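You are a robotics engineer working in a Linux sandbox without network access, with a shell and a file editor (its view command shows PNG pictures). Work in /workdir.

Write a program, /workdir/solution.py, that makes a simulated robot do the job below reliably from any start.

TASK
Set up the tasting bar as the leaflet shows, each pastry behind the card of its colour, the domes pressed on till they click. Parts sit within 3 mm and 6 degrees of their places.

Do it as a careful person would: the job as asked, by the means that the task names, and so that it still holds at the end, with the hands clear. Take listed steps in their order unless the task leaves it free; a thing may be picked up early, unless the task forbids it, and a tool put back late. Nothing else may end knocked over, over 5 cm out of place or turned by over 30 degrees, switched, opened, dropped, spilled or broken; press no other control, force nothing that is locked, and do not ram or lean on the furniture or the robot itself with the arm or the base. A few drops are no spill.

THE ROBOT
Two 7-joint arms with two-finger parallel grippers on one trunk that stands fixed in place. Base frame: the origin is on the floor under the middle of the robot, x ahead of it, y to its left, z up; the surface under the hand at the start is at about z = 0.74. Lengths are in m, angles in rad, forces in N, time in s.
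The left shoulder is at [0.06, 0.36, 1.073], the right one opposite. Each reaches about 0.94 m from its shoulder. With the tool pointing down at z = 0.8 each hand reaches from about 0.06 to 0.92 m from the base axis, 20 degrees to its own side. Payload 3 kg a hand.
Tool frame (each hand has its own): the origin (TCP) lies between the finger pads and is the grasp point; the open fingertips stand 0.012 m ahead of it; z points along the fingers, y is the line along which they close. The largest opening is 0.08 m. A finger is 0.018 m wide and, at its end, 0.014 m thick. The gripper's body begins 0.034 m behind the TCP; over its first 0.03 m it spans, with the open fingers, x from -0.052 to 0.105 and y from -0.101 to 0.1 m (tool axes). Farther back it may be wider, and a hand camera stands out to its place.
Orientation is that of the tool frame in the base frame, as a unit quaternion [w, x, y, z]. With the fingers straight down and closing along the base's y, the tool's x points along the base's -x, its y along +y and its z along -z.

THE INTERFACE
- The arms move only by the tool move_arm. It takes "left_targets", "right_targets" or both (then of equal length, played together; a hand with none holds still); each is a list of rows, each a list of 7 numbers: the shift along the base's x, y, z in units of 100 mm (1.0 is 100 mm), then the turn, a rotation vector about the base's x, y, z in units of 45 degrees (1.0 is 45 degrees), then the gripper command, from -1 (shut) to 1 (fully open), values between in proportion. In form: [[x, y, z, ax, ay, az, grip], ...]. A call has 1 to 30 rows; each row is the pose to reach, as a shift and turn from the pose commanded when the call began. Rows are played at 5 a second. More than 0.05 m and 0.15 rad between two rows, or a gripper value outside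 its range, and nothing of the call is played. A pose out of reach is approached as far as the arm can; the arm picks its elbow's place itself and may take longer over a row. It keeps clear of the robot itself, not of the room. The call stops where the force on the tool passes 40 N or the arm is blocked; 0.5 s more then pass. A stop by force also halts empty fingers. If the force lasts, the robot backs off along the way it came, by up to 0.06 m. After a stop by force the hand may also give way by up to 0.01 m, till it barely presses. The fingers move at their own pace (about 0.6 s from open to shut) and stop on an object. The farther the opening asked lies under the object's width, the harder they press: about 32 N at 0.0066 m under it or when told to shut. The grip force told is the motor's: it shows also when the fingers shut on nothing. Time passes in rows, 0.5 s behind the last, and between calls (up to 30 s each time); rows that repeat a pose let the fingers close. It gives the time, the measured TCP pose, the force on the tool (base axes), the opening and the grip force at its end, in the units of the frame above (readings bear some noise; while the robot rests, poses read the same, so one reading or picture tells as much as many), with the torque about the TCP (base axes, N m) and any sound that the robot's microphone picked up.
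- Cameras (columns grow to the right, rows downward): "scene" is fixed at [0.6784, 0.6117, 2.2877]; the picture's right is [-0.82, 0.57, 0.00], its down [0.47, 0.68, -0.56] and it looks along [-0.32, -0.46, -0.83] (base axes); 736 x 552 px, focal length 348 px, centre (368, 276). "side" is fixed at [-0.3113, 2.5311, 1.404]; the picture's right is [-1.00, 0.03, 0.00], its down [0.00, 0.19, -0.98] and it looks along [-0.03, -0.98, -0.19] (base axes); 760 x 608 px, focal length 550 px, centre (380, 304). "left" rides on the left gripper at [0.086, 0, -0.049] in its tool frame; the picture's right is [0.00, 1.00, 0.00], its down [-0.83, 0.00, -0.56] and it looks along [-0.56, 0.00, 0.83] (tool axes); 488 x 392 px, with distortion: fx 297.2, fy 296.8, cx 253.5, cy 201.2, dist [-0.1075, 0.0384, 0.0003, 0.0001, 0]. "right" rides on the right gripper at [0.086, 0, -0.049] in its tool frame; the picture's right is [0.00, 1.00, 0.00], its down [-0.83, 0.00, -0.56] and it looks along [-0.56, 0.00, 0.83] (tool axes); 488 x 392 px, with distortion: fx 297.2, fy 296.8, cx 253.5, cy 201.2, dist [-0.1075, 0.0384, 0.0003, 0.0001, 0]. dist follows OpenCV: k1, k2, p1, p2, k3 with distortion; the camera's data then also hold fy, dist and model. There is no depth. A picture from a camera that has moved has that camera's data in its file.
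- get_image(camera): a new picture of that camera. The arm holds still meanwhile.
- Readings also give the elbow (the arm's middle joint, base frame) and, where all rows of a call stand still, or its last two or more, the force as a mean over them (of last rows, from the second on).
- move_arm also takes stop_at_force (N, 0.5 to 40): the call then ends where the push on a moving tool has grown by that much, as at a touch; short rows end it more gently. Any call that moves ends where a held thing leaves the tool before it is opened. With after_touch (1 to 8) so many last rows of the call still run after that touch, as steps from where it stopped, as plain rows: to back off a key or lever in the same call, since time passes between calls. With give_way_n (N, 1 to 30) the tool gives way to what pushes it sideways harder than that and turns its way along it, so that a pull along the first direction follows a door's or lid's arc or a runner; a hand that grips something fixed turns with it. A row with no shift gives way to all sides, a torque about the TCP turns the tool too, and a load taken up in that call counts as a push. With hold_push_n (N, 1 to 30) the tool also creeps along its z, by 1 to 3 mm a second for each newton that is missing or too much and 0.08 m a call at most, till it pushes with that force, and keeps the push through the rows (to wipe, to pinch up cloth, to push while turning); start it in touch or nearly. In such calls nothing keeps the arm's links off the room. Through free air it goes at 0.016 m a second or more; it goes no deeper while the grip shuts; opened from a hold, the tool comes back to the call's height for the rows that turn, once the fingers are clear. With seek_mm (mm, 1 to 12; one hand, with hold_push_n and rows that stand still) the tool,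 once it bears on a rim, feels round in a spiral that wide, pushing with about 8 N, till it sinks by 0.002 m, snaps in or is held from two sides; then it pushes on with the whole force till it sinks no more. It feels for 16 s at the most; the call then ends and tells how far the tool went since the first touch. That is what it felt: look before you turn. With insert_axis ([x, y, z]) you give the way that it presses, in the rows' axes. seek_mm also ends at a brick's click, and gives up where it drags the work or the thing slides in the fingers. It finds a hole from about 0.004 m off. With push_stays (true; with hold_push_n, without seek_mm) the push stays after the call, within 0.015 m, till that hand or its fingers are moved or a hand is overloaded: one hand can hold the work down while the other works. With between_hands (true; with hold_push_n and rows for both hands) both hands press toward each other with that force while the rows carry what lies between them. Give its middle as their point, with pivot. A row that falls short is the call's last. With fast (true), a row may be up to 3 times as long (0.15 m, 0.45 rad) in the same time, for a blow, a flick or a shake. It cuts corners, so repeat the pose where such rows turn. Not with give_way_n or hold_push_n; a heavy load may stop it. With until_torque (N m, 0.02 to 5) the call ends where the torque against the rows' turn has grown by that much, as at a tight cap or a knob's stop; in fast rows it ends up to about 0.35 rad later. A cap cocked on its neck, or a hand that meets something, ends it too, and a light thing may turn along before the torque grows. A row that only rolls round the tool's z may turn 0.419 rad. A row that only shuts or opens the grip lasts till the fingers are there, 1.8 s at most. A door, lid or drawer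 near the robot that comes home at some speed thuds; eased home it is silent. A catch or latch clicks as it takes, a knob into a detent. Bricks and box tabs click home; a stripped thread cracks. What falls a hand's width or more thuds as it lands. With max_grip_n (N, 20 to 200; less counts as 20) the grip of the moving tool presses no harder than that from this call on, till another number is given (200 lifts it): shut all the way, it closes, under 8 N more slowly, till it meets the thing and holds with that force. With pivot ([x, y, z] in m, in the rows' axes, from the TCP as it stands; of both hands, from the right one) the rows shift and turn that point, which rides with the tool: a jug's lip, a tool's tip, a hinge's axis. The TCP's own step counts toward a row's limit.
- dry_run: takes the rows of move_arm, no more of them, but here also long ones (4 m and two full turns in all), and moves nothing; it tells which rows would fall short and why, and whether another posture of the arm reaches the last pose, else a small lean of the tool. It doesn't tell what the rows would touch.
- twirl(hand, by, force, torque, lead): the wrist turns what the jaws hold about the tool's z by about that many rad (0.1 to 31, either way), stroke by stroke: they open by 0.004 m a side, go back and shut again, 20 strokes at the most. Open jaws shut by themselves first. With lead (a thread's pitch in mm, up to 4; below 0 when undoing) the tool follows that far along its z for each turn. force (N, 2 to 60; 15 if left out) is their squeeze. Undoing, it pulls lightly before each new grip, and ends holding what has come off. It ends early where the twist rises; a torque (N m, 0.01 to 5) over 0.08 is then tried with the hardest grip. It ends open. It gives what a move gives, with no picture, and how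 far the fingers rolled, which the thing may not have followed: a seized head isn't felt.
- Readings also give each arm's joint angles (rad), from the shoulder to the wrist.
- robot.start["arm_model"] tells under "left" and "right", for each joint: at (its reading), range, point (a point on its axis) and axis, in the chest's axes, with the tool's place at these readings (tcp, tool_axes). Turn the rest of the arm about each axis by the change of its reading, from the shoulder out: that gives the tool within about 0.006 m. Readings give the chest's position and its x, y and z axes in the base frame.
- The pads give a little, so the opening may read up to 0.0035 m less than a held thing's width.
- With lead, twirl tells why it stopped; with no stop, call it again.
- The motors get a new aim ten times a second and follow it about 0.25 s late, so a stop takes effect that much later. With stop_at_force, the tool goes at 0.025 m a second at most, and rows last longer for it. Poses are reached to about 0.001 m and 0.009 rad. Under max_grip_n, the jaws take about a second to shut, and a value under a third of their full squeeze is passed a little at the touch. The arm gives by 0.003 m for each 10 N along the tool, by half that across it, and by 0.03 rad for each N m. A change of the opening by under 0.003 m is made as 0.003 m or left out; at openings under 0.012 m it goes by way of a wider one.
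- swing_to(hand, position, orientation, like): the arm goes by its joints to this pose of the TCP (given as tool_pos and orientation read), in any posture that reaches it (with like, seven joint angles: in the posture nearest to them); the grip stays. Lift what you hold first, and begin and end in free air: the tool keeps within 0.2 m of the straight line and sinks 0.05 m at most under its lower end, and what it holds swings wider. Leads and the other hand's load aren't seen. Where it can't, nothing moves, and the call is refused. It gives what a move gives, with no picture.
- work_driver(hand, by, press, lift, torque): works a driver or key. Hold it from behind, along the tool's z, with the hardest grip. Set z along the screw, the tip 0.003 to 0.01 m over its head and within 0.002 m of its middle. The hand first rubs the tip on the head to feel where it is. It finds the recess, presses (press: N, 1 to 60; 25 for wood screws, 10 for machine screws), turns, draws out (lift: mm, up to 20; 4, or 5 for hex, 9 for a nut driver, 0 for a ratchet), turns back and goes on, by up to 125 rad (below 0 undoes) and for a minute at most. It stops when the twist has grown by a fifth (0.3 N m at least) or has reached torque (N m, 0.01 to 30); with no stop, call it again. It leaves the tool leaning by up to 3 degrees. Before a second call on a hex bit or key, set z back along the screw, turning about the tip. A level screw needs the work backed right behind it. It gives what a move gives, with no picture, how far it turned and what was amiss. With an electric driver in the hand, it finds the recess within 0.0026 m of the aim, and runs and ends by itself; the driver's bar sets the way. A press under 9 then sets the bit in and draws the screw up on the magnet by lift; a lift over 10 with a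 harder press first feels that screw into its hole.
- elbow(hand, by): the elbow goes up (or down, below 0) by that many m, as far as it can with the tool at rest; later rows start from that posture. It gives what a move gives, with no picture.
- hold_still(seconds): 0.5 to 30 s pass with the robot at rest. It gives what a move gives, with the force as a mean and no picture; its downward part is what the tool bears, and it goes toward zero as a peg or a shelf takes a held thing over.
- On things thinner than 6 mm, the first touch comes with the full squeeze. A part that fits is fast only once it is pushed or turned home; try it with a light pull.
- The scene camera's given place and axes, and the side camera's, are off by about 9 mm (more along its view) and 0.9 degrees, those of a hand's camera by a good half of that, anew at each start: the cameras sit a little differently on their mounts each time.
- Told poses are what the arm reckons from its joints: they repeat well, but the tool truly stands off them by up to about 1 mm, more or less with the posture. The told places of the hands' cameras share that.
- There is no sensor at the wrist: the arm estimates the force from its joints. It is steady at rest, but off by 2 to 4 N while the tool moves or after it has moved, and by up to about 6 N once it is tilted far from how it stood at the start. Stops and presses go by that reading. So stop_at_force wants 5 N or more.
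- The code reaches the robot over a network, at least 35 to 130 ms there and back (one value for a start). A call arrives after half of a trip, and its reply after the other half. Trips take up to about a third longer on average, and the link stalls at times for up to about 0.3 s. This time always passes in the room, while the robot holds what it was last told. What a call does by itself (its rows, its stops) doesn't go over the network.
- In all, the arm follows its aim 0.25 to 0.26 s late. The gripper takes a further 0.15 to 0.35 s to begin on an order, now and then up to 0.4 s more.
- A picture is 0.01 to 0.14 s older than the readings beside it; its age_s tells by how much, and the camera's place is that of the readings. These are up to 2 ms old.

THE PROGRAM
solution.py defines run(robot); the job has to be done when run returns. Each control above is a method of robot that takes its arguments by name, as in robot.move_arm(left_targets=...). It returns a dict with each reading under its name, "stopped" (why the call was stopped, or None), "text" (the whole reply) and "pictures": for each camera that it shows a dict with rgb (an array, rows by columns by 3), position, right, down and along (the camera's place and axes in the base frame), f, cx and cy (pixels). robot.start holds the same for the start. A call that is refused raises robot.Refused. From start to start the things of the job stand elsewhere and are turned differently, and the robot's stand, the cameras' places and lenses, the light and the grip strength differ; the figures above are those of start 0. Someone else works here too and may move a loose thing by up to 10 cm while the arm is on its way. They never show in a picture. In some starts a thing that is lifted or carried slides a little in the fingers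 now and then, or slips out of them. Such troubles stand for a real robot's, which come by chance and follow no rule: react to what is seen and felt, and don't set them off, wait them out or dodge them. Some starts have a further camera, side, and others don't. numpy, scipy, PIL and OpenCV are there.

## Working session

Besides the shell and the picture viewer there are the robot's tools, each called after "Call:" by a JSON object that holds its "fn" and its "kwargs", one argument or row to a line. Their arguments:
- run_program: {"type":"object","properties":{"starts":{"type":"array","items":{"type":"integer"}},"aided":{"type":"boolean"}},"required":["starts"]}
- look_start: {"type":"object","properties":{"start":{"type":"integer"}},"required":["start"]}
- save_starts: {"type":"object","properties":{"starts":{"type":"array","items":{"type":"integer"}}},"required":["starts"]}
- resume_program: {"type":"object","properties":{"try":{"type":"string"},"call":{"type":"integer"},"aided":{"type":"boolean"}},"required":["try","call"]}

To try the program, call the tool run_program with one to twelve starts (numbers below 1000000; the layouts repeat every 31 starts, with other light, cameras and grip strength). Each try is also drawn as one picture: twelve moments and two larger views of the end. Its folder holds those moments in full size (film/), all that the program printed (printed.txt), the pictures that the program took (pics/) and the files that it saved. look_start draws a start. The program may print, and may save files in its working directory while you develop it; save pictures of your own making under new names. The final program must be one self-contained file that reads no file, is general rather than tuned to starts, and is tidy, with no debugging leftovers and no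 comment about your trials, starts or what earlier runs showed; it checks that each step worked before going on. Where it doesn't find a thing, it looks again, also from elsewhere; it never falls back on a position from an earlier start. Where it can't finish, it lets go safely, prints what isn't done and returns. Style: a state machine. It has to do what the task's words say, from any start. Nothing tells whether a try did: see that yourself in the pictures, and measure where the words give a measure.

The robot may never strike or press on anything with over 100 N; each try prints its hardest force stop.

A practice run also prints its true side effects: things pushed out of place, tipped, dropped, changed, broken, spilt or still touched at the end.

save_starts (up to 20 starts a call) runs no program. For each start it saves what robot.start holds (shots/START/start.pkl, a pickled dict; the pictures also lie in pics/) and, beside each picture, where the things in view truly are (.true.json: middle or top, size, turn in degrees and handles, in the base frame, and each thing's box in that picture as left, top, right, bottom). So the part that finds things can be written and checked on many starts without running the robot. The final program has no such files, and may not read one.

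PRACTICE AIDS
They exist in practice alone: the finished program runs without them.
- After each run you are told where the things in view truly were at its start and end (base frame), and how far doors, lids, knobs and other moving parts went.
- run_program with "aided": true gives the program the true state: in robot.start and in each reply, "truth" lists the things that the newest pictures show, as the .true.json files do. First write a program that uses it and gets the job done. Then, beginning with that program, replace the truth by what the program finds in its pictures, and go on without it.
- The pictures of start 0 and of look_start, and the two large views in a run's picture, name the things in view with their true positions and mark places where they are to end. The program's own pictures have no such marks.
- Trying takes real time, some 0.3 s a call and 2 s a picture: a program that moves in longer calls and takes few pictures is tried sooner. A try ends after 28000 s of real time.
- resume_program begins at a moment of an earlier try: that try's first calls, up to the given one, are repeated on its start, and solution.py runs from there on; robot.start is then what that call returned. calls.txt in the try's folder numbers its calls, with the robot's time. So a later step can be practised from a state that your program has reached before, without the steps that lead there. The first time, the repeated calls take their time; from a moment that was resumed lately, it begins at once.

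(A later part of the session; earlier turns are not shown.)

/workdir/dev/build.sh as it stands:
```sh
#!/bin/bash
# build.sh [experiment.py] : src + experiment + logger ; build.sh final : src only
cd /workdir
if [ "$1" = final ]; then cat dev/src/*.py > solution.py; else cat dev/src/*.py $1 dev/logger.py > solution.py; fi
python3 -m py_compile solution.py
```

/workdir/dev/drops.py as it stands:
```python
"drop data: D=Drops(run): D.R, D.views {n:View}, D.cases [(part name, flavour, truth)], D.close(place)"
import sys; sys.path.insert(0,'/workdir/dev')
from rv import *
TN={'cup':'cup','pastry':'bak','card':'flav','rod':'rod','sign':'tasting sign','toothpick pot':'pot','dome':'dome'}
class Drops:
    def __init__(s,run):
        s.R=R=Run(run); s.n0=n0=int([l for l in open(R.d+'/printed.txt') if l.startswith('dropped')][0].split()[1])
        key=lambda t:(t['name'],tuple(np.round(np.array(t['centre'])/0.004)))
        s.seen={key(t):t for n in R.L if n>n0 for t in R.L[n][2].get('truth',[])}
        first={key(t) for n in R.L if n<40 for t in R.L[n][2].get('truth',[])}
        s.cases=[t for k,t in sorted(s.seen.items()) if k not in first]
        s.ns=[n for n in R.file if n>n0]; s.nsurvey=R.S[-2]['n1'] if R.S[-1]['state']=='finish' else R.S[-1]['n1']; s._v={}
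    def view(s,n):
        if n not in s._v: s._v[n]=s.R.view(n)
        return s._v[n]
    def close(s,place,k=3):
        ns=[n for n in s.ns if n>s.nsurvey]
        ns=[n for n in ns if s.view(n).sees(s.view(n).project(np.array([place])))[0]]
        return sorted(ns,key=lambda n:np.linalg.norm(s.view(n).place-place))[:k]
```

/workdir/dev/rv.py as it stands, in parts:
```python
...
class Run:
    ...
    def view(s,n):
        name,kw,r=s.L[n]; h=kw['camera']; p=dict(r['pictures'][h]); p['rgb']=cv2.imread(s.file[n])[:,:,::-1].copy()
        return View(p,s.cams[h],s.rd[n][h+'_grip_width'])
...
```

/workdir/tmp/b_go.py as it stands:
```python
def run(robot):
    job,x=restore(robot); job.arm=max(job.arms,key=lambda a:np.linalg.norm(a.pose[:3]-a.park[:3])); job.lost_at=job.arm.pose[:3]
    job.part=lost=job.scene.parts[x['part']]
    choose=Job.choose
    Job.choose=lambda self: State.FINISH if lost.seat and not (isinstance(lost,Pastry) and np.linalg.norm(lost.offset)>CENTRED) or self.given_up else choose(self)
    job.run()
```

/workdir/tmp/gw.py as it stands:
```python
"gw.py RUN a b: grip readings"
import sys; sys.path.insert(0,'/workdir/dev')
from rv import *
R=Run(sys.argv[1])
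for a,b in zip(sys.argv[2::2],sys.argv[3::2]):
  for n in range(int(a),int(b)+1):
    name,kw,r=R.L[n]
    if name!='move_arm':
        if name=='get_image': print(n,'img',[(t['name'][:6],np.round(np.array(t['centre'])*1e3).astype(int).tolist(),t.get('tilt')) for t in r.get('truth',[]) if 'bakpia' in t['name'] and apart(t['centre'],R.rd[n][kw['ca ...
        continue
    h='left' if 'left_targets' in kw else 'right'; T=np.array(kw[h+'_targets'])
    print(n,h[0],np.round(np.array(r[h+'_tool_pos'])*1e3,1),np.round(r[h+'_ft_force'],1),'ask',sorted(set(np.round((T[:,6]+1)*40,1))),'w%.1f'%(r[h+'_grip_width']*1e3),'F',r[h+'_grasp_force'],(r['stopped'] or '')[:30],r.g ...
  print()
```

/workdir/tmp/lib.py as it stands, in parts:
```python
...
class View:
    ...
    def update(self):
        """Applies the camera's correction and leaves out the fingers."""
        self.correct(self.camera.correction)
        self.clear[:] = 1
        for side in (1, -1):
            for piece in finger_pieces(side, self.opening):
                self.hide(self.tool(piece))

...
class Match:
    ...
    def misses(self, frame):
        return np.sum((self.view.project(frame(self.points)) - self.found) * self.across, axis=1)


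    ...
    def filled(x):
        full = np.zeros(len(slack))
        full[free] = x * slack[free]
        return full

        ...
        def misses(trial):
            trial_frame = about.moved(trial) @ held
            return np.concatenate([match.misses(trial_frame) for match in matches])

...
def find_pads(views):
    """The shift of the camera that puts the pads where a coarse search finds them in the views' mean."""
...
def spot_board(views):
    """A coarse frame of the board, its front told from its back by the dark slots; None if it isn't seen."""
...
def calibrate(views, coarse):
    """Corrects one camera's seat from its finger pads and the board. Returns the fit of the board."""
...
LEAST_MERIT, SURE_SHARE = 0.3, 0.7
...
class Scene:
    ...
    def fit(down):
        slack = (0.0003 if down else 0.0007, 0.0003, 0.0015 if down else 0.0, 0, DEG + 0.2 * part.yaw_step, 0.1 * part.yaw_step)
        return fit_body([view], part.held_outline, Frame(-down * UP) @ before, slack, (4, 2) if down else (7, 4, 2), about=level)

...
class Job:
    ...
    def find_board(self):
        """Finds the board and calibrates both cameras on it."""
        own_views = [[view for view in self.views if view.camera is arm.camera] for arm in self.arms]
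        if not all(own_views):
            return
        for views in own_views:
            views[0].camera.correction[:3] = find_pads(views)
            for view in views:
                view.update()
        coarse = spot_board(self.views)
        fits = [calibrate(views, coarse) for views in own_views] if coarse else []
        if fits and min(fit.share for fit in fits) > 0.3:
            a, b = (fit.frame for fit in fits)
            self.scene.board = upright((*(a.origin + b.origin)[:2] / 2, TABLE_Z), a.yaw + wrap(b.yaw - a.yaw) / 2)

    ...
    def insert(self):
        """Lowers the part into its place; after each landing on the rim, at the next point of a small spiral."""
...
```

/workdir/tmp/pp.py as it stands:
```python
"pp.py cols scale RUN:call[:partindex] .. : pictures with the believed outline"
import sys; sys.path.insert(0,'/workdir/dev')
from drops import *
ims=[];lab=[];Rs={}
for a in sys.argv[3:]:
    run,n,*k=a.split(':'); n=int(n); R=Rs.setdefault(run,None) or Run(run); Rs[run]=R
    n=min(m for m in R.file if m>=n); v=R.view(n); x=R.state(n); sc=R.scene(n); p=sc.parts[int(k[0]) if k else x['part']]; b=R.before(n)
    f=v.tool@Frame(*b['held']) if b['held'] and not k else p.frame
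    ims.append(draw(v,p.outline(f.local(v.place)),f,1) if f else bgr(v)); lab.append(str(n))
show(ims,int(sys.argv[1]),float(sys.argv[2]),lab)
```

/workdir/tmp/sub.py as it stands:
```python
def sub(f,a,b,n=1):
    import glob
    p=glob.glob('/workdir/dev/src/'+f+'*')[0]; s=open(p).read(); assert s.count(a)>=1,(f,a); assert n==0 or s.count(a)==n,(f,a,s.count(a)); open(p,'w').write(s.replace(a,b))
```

View /workdir/tmp/a.png

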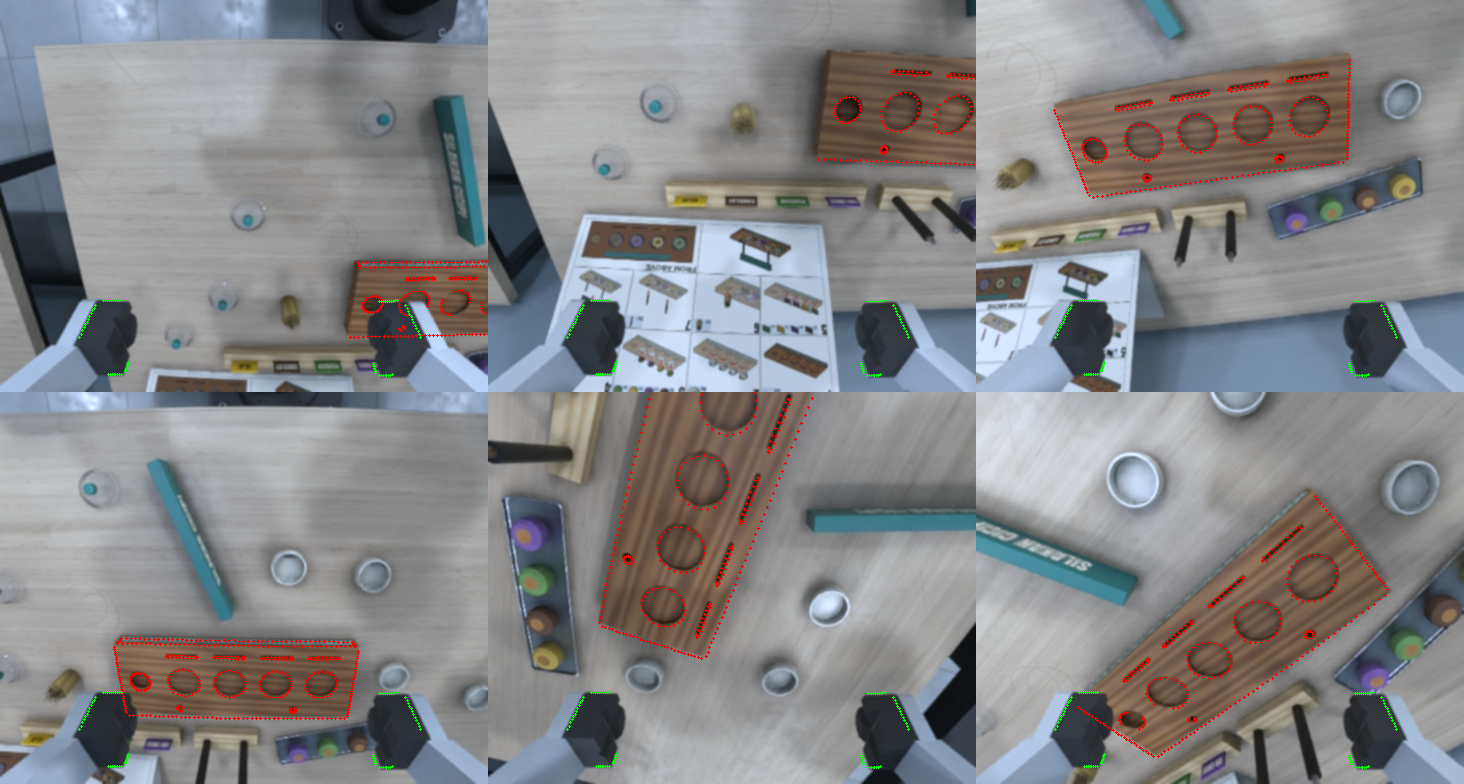

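```bash
cd /workdir; cat > tmp/e.py <<'E'
from sub import sub
sub('15','''    def filled(x):
        full = np.zeros(len(slack))
        full[free] = x * slack[free]
        return full

    def residuals(x):
        e = misses(filled(x))
        return np.r_[np.sign(e) * scale * np.sqrt(np.log1p((e / scale) ** 2)), x]

    return filled(least_squares(residuals, start[free] / slack[free], ftol=1e-4, x_scale=1.0, max_nfev=25).x)
''','''    def after(step):
        unknowns = start.copy()
        unknowns[free] += step * slack[free]
        return unknowns

    def residuals(step):
        e = misses(after(step))
        return np.r_[np.sign(e) * scale * np.sqrt(np.log1p((e / scale) ** 2)), after(step)[free] / slack[free]]

    return after(least_squares(residuals, np.zeros(len(free)), ftol=1e-4, x_scale=1.0, max_nfev=25).x)
''')
sub('15','about=None, start=np.zeros(6)):','about=None):')
sub('15','np.array(start, float), np.array(slack, float)','np.zeros(6), np.array(slack, float)')
E
grep -n "start=" dev/src/*.py; (cd tmp; python3 e.py)
cat > tmp/cal2.py <<'E'
import sys; sys.path.insert(0,'/workdir/dev')
from rv import *
for run in sys.argv[1:]:
    R=Run(run); n1=R.S[0]['n1']; old={h:c.correction.copy() for h,c in R.cams.items()}
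    for c in R.cams.values(): c.correction=np.zeros(6)
    V={h:[R.view(n) for n in R.file if n<=n1 and R.L[n][1]['camera']==h] for h in R.cams}
    for vs in V.values():
        vs[0].camera.correction[:3]=find_pads(vs)
        for v in vs: v.update()
    co=spot_board(sum(V.values(),[]))
    for h,vs in V.items():
        f=calibrate(vs,co); print(run,h,'%.2f'%f.share,np.round(f.frame.origin*1e3,1),np.round((R.cams[h].correction-old[h])*1e3,1))
E
python3 tmp/cal2.py 042_start53 042_start32; cat dev/smoke.py | head -40
```

```text
dev/src/15_edges.py:97:def fit_body(views, shape, frame, slack, reaches=(8, 4, 2), about=None, start=np.zeros(6)):
042_start53 left 0.98 [ 689.4 -109.6  739.8] [-0.  0.  0.  0.  0. -0.]
042_start53 right 0.98 [ 689.4 -108.8  739.6] [-0.8 -0.1  2.4 -7.9  0.1 -4.8]
042_start32 left 0.96 [619.8  50.3 740. ] [-0. -0. -0.  0.  0. -0.]
042_start32 right 0.96 [620.3  50.1 740.1] [ 0. -0. -0. -0. -0. -0.]
"smoke.py RUN [calls]: replays a logged run's replies to solution.py while the calls match; catches crashes before a batch"
import sys,runpy,os; sys.path.insert(0,'/workdir/dev')
from runs import *
run=sys.argv[1]; most=int(sys.argv[2]) if sys.argv[2:] else 10**6; L=list(log(run,False))
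fs=iter(sorted([f for f in glob.glob(f'/workdir/runs/{run}/pics/*.png') if not os.path.basename(f).startswith('000')],key=lambda f:int(os.path.basename(f).split('_')[0])))
class End(BaseException): pass
class Rb:
    start=L[0][3]; i=0
    class Refused(Exception): pass
    def __getattr__(s,name):
        def f(**kw):
            Rb.i+=1
            if Rb.i>=min(most,len(L)): raise End('end')
            n,nm,k,r=L[Rb.i]
            if nm!=name or k.get('camera')!=kw.get('camera'): raise End(f'call {n}: {name} instead of {nm}')
            if nm=='get_image': r['pictures'][k['camera']]['rgb']=cv2.imread(next(fs))[:,:,::-1].copy()
            return r
        return f
os.makedirs('/workdir/tmp/smoke',exist_ok=True); os.chdir('/workdir/tmp/smoke')
try: runpy.run_path('/workdir/solution.py')['run'](Rb()); print('returned after',Rb.i)
except End as e: print(e,Rb.i)
print(' '.join(sorted({l.split()[2] for l in open('trace.txt')})))
```

```bash
cd /workdir; cat > tmp/e.py <<'E'
from sub import sub
sub('50','min(fit.share for fit in fits) > 0.3:','min(fit.share for fit in fits) > SURE_SHARE / self.rounds:')
E
(cd tmp; python3 e.py); sed -i 's#/pics/\*.png#/pix/*.png#' dev/smoke.py; dev/build.sh dev/none.py; time python3 dev/smoke.py 042_start59; cp -r dev/src dev/src_v7; python3 tmp/mkexp.py 035_start10 597 tmp/b_go.py
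```

```text
returned after 659
aim approach carry check choose finish grasp insert press release survey
real	0m51.492s
user	1m3.911s
sys	0m0.791s
```

Call:
{"fn": "resume_program", "kwargs": {
  "try": "035_start10",
  "call": 597,
  "aided": true
}}

```text
start 10: the program ran to its end; ended at 1495 s after 353 calls; force stops 0; side effects: taste bakpia4 broken; picture: runs/046_start10/film.png
truly, at the start (base frame, m): tasting board middle [0.574, -0.008, 0.755], turned -97.0 degrees; sample cup middle [0.811, 0.459, 0.75], turned 5.0 degrees; green bakpia pastry middle [0.749, 0.207, 0.756], turned 91.0 degrees; green flavour card middle [0.722, -0.158, 0.768], turned -89.0 degrees; sample cup middle [0.874, 0.236, 0.75], turned 154.0 degrees; yellow bakpia pastry middle [0.746, 0.327, 0.756], turned 91.0 degrees; yellow flavour card middle [0.723, -0.318, 0.768], turned -89.0 degrees; sample cup middle [0.482, 0.357, 0.75], turned -43.0 degrees; purple bakpia pastry middle [0.75, 0.147, 0.756], turned 91.0 degrees; purple flavour card middle [0.721, -0.078, 0.768], turned -89.0 degrees; sample cup middle [0.63, 0.419, 0.75], turned -102.0 degrees; brown bakpia pastry middle [0.747, 0.267, 0.756], turned 91.0 degrees; brown flavour card middle [0.722, -0.238, 0.768], turned -89.0 degrees; sign rod middle [0.78, 0.055, 0.813], turned 90.0 degrees; sign rod middle [0.78, -0.015, 0.813], turned 90.0 degrees; tasting sign middle [0.363, 0.01, 0.762], turned -109.0 degrees
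truly, at the end (base frame, m): tasting board middle [0.574, -0.008, 0.755], turned -97.0 degrees; sample cup middle [0.573, -0.018, 0.772], turned 7.0 degrees; green bakpia pastry middle [0.591, 0.137, 0.779], turned 102.0 degrees; green flavour card middle [0.722, -0.158, 0.768], turned -89.0 degrees; sample cup middle [0.563, -0.095, 0.772], turned 102.0 degrees; yellow bakpia pastry middle [0.582, 0.06, 0.779], turned 96.0 degrees; yellow flavour card middle [0.723, -0.318, 0.768], turned -89.0 degrees; sample cup middle [0.582, 0.06, 0.772], turned -40.0 degrees; purple bakpia pastry middle [0.573, -0.018, 0.779], turned 102.0 degrees; purple flavour card middle [0.721, -0.078, 0.768], turned -89.0 degrees; sample cup middle [0.591, 0.137, 0.772], turned -97.0 degrees; brown bakpia pastry middle [0.656, 0.122, 0.788], turned 168.0 degrees; brown flavour card middle [0.722, -0.238, 0.768], turned -89.0 degrees; sign rod middle [0.78, 0.055, 0.813], turned 90.0 degrees; sign rod middle [0.78, -0.015, 0.813], turned 90.0 degrees; tasting sign middle [0.363, 0.01, 0.762], turned -109.0 degrees
brown pastry: did not stay where it was set down
brown pastry: not between the fingers
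Not done: brown pastry
Not done: dome
Not done: dome
Not done: dome
Not done: dome
Not done: green card
Not done: yellow card
Not done: purple card
Not done: brown card
Not done: toothpick pot
Not done: rod
Not done: rod
Not done: sign
```

```bash
cd /workdir; sed 's/ R[a-z][a-z]([^)]*)//g' runs/046_start10/trace.txt | cut -c1-150; cat tmp/tt.py
```

```text
0 913 survey > SURVEY brown_pastry l missing brown pastry
56 996 survey > CHOOSE brown_pastry l missing 
94 996 choose > APPROACH brown_pastry l cost 22 yaw 55>53 pitch -20 Spot
94 1036 approach > GRASP brown_pastry l M(-0.2,0.3 0.50 50) M(-0.2,0.3 0.49 49) M(-0.2,0.3 0.52 52)
100 1047 grasp > CARRY brown_pastry l M(-0.2,0.4 0.57 57) H(0.0,0.0 p0.0 y0.0 0.21 21)
108 1051 carry > AIM brown_pastry l
110 1055 aim > INSERT brown_pastry l H(0.0,0.0 p0.0 y0.0 0.04 4) left42.3 H(0.0,0.0 p0.0 y0.0 0.03 3)
115 1080 insert > RELEASE brown_pastry l left49.3 left9.2
128 1083 release > CHECK brown_pastry l
130 1085 check > SURVEY brown_pastry l !!did not stay where it was set down
132 1147 survey > SURVEY brown_pastry l missing brown pastry
185 1231 survey > CHOOSE brown_pastry l missing 
224 1231 choose > APPROACH cup l cost 5 yaw 0>3 pitch 10 Seat
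224 1269 approach > GRASP cup l M(0.2,-0.4 1.00 80)
230 1278 grasp > CARRY cup l M(-0.2,0.0 0.78 62) H(0.0,0.0 p0.0 y0.0 0.65 41)
237 1283 carry > AIM cup l
239 1287 aim > INSERT cup l H(0.0,0.0 p0.0 y0.0 0.92 57) B(-0.6,0.7 0.97 142) H(0.0,0.0 p0.0 y0.0 0.98 61) B(-0.6,0.5 0.90 97)
243 1292 insert > RELEASE cup l left20.0
246 1295 release > CHECK cup l
248 1295 check > CHOOSE cup l B(-0.7,0.7 0.96 151) M(-0.3,0.3 1.00 50)
249 1295 choose > APPROACH brown_pastry l cost 15 yaw -104>-100 pitch -42 Spot
249 1304 approach > GRASP brown_pastry l M(-0.6,2.0 0.43 43) M(-0.7,2.0 0.43 43)
253 1310 grasp > SURVEY brown_pastry l M(-1.6,-7.0 0.47 47) !!not between the fingers
257 1380 survey > SURVEY brown_pastry l missing brown pastry
312 1462 survey > CHOOSE brown_pastry l missing brown pastry
351 1462 choose > CHOOSE brown_pastry l cost 15 yaw -104>-100 pitch -42 Spot
351 1495 finish > DONE brown_pastry l
"tt.py RUN name a b: truth of a thing at each look, and the believed frame (held or known)"
import sys; sys.path.insert(0,'/workdir/dev')
from drops import *
R=Run(sys.argv[1]); name=sys.argv[2]; a,b=map(int,sys.argv[3:5]); last=None
for n in R.file:
    if not a<=n<=b: continue
    x=R.state(n); sc=R.scene(n,True); p=sc.parts[x['part']] if x['part'] is not None and str(sc.parts[x['part']])==name else next(q for q in sc.parts if str(q)==name)
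    if x['state']=='survey' and n!=max(m for m in R.file if m<=x['n1']): continue
    T=[t for m in range(n,x['n0'] if x['state']=='survey' else n-1,-1) for t in R.truth(m,TN[p.name]) if (p.flavour or '') in t['name']]
    h=R.L[n][1]['camera']; rd=R.rd[n]; tool=Frame(rd[h+'_tool_pos'],Rotation.from_quat(np.roll(rd[h+'_orientation'],-1)).as_matrix())
    f=tool@Frame(*x['held']) if x['held'] and not p.frame and n==max(m for m in R.file if m<=x['n1']) else p.frame
    if f: T.sort(key=lambda t:apart(t['centre'],p.middle(f)))
    t=T[0] if T else None
    print(n,x['state'],t and (t['centre'],t['yaw'],t['tilt']),f and 'err %s tilt %.0f'%(t and np.round((p.middle(f)-t['centre'])*1e3).astype(int).tolist(),f.tilt/DEG),'w%.1f'%(rd[h+'_grip_width']*1e3))
```

```bash
cd /workdir; python3 tmp/tt.py 046_start10 "brown pastry" 90 260; python3 tmp/gw.py 046_start10 103 129 | sed 's/np.float64//g' | grep -v img | cut -c1-110; python3 tmp/pp.py 4 0.8 046_start10:100 046_start10:103 046_start10:108 046_start10:111 046_start10:115 046_start10:131 046_start10:253 046_start10:256
```

```text
94 survey ([0.56, -0.102, 0.786], 146.0, 90) err [0, 0, 1] tilt 90 w79.8
100 approach ([0.56, -0.102, 0.786], 146.0, 90) err [0, 0, 1] tilt 90 w56.8
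103 grasp ([0.56, -0.102, 0.786], 146.0, 90) None w56.8
108 grasp ([0.559, -0.101, 0.812], 147.0, 90) err [1, 1, 1] tilt 90 w49.8
111 aim ([0.641, 0.15, 0.79], 144.0, 90) None w49.8
115 aim ([0.642, 0.149, 0.789], 144.0, 90) err [0, 24, 47] tilt 0 w49.8
131 check ([0.656, 0.122, 0.788], 168.0, 90) None w49.8
185 survey ([0.656, 0.122, 0.788], 168.0, 90) None w79.8
224 survey ([0.656, 0.122, 0.788], 168.0, 90) err [-1, 1, 1] tilt 90 w79.8
230 approach ([0.656, 0.122, 0.788], 168.0, 90) err [-1, 1, 1] tilt 90 w67.8
233 grasp ([0.656, 0.122, 0.788], 168.0, 90) err [-1, 1, 1] tilt 90 w67.8
237 grasp ([0.656, 0.122, 0.788], 168.0, 90) err [-1, 1, 1] tilt 90 w50.2
240 aim ([0.656, 0.122, 0.788], 168.0, 90) err [-1, 1, 1] tilt 90 w50.2
243 aim ([0.656, 0.122, 0.788], 168.0, 90) err [-1, 1, 1] tilt 90 w50.2
249 check ([0.656, 0.122, 0.788], 168.0, 90) err [-1, 1, 1] tilt 90 w60.2
253 approach ([0.656, 0.122, 0.788], 168.0, 90) err [0, 2, 1] tilt 90 w48.2
256 grasp ([0.656, 0.122, 0.788], 168.0, 90) None w48.2
104 l [ 556.1 -107.4  789.6] [-1.6 -1.1 -1.2] ask [(56.6)] w56.8 F 0.0  
105 l [ 556.1 -107.5  789.8] [-0.5 -0.4  1.5] ask [(40.6)] w49.8 F 20.7  
106 l [ 556.6 -107.9  789.6] [-1.6  2.3 11. ] ask [(35.7), (36.6)] w49.8 F 19.5  
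107 l [ 556.  -106.9  815.8] [ 0.6  0.  -1.8] ask [(36.6)] w49.8 F 19.9  
110 l [643.3 174.5 850.4] [ 1.  -2.2 -1.4] ask [(36.6)] w49.8 F 19.6  
112 l [642.8 174.1 846.6] [-0.1 -1.5  0.6] ask [(36.6)] w49.8 F 19.9  
113 l [643.2 174.1 845.1] [ 1.1 -0.6 -1.3] ask [(36.6)] w49.8 F 19.7 stopped in row 2 (left hand):  
114 l [644.1 175.2 844.4] [ 0.8 -1.1 -1. ] ask [(36.6)] w49.8 F 20.5 stopped in row 2 (left hand):  
116 l [643.8 174.2 844. ] [ 0.9  1.2 -1.7] ask [(36.6)] w49.8 F 20.5 stopped in row 2 (left hand):  
117 l [642.6 174.2 843.4] [ 1.5 -0.6 -0.5] ask [(36.6)] w49.8 F 20.1 stopped in row 2 (left hand):  
118 l [643.4 175.3 841.1] [1.5 0.3 0.5] ask [(36.6)] w49.8 F 20.1 stopped in row 5 (left hand):  
119 l [643.9 175.4 839.4] [0.7 0.6 0.2] ask [(36.6)] w49.8 F 20.5 stopped in row 5 (left hand):  
120 l [644.  175.6 837.7] [0.2 0.4 0.3] ask [(36.6)] w49.8 F 20.5 stopped in row 5 (left hand):  
121 l [644.  175.7 836.6] [ 0.5 -0.2  0.3] ask [(36.6)] w49.8 F 20.1 stopped in row 6 (left hand):  
122 l [644.3 175.7 834.7] [0.  0.1 0.3] ask [(36.6)] w49.8 F 20.3 stopped in row 6 (left hand):  
123 l [643.9 175.9 832.3] [0.7 0.7 2.4] ask [(36.6)] w49.8 F 20.3 stopped in row 7 (left hand):  
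124 l [644.2 175.8 828.6] [ 0.6 -1.1  1.5] ask [(36.6)] w49.8 F 20.4 stopped in row 8 (left hand):  
125 l [643.7 175.4 823.2] [0.6 0.9 2.7] ask [(36.6)] w49.8 F 20.1 stopped in row 9 (left hand):  
126 l [643.9 175.3 806. ] [ 1.7 -0.1  0.7] ask [(36.6)] w49.8 F 19.8  
127 l [643.9 175.4 799.5] [ 0.6  0.  -0.5] ask [(36.6)] w49.8 F 20.4 stopped in row 12 (left hand): 
128 l [643.8 174.8 799.3] [ 1.7 -0.1 -0.3] ask [(36.6)] w49.8 F 19.5 stopped in row 4 (left hand):  
129 l [643.8 174.9 799.4] [ 1.6  0.1 -0.3] ask [(45.6)] w49.8 F 19.9  
```

View /workdir/tmp/a.png

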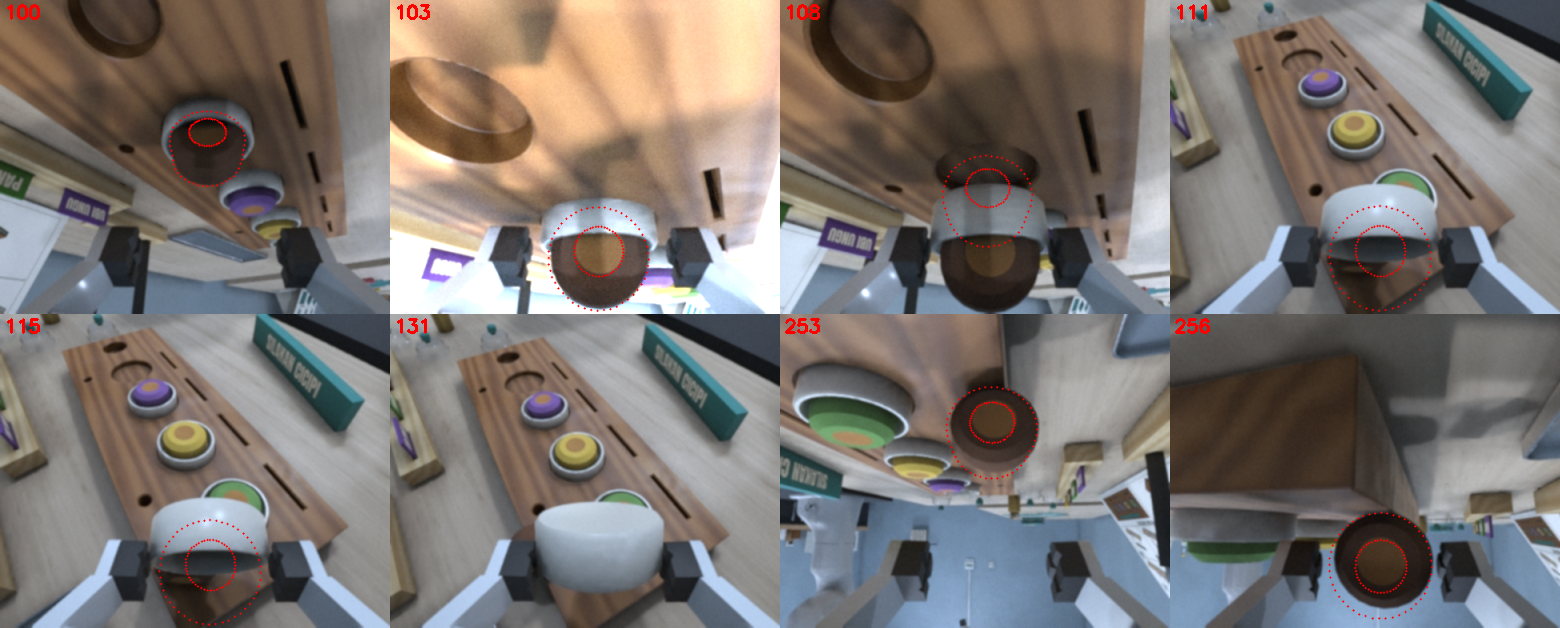

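```bash
cd /workdir; wc -l dev/src/*; cat dev/build.sh; cat tmp/sub.py; cat dev/src/00_head.py dev/src/02_parts.py
```

```text
   105 dev/src/00_head.py
    33 dev/src/02_parts.py
   163 dev/src/05_arm.py
   124 dev/src/10_view.py
   164 dev/src/15_edges.py
   113 dev/src/20_board.py
    43 dev/src/22_leaflet.py
   432 dev/src/25_looks.py
   350 dev/src/30_scene.py
   123 dev/src/35_reach.py
   160 dev/src/40_plan.py
   430 dev/src/50_job.py
  2240 total
#!/bin/bash
# build.sh [experiment.py] : src + experiment + logger ; build.sh final : src only
cd /workdir
if [ "$1" = final ]; then cat dev/src/*.py > solution.py; else cat dev/src/*.py $1 dev/logger.py > solution.py; fi
python3 -m py_compile solution.py
def sub(f,a,b,n=1):
    import glob
    p=glob.glob('/workdir/dev/src/'+f+'*')[0]; s=open(p).read(); assert s.count(a)>=1,(f,a); assert n==0 or s.count(a)==n,(f,a,s.count(a)); open(p,'w').write(s.replace(a,b))
"""Sets up the tasting bar: cups, pastries, domes, cards, toothpick pot, rods and sign, in the leaflet's order.

The hand cameras are calibrated on the finger pads and the board. Parts are spotted by colour and measured by
fitting their outlines; a planner picks the hand, the grip and a clear path; a state machine does and checks each step.
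"""
import copy
import itertools
import math
from collections import Counter, namedtuple
from enum import Enum, auto

import cv2
import numpy as np
from scipy.optimize import least_squares
from scipy.spatial.transform import Rotation

DEG = math.pi / 180
UP = np.array([0.0, 0.0, 1.0])
TOOL_DOWN = np.diag([-1.0, 1.0, -1.0])


# ---------------------------------------------------------------- geometry (metres, radians)

def unit(v):
    v = np.asarray(v, float)
    return v / np.maximum(np.linalg.norm(v, axis=-1, keepdims=True), 1e-12)


def wrap(angle, period=2 * math.pi):
    return (angle + period / 2) % period - period / 2


def turn(rotation_vector):
    return cv2.Rodrigues(np.array(rotation_vector, float))[0]


def corners(x, y, z):
    return np.array(list(itertools.product(x, y, z)), float)


class Frame:
    """A place and three axes. Calling it takes points from its own axes to those it is given in."""

    def __init__(self, origin, axes=np.eye(3)):
        self.origin, self.axes = np.array(origin, float), axes

    def __call__(self, points):
        return np.asarray(points, float) @ self.axes.T + self.origin

    def __matmul__(self, other):
        return Frame(self(other.origin), self.axes @ other.axes)

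    def local(self, points):
        return (np.asarray(points, float) - self.origin) @ self.axes

    def inverse(self):
        return Frame(-self.origin @ self.axes, self.axes.T)

    def moved(self, change):
        """This frame after a shift and a turn (six numbers) in its own axes."""
        return self @ Frame(change[:3], turn(change[3:]))

    @property
    def yaw(self):
        return math.atan2(self.axes[1, 0], self.axes[0, 0])

    @property
    def tilt(self):
        return math.acos(np.clip(self.axes[2, 2], -1, 1))


def upright(place, yaw=0.0):
    return Frame(place, turn(yaw * UP))


def like(frame, other):
    """The frame, or the one turned half round its z, whichever points more like the other."""
    return frame if frame.axes[:, 0] @ other.axes[:, 0] >= 0 else frame.moved((0, 0, 0, 0, 0, math.pi))


def apart(a, b):
    """The distance of two places as seen from above."""
    return math.hypot(a[0] - b[0], a[1] - b[1])


def pose_at(point, yaw, pitch=0.0, roll=0.0):
    """A tool pose. Yaw counts whole turns; pitch leans the tool about its closing axis, camera side up."""
    return np.array([point[0], point[1], point[2], yaw, pitch, roll], float)


def tool_axes(poses):
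    return Rotation.from_euler('ZYX', np.asarray(poses)[..., 3:]).as_matrix() @ TOOL_DOWN


def tool_frame(pose):
    return Frame(pose[:3], tool_axes(pose))


def tool_pose(frame, near_yaw):
    yaw, pitch, roll = Rotation.from_matrix(frame.axes @ TOOL_DOWN).as_euler('ZYX')
    return pose_at(frame.origin, near_yaw + wrap(yaw - near_yaw), pitch, roll)


def raised(poses, by):
    return poses + np.array([0, 0, by, 0, 0, 0])


# ---------------------------------------------------------------- the table and the board

TABLE_Z = 0.74
WORK_X, WORK_Y = (0.22, 1.02), (-0.74, 0.78)

# The board's x runs from left to right as its front shows it, its y from the front to the back.
BOARD_HALF, BOARD_TOP = (0.2, 0.0725), 0.03
WELL_X, WELL_Y = (-0.145, -0.067, 0.011, 0.089), -0.0005
SLOT_Y = -0.0525
POT_WELL_X = 0.165
HOLE_X, HOLE_Y = (-0.1, 0.1), 0.0545
FLAVOURS = ('green', 'yellow', 'purple', 'brown')       # from left to right, as the leaflet shows them


class Solid:
    """An upright box with rounded corners in its frame; without half widths it is a cylinder."""

    def __init__(self, frame, half, radius, low, high):
        self.frame, self.half, self.radius, self.low, self.high = frame, half, radius, low, high
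        angle = np.arange(12) * math.pi / 6
        ring = radius * np.c_[np.cos(angle), np.sin(angle), 0 * angle]
        box = corners({-half[0], half[0]}, {-half[1], half[1]}, (low, high))
        self.hull = frame((box[:, None] + ring).reshape(-1, 3))
        self.bounds = self.hull.min(axis=0), self.hull.max(axis=0)

    def distance(self, points):
        p = self.frame.local(points)
        x, y = np.abs(p[..., 0]) - self.half[0], np.abs(p[..., 1]) - self.half[1]
        side = np.hypot(np.maximum(x, 0), np.maximum(y, 0)) + np.minimum(np.maximum(x, y), 0) - self.radius
        end = np.maximum(self.low - p[..., 2], p[..., 2] - self.high)
        return np.hypot(np.maximum(side, 0), np.maximum(end, 0)) + np.minimum(np.maximum(side, end), 0)
```

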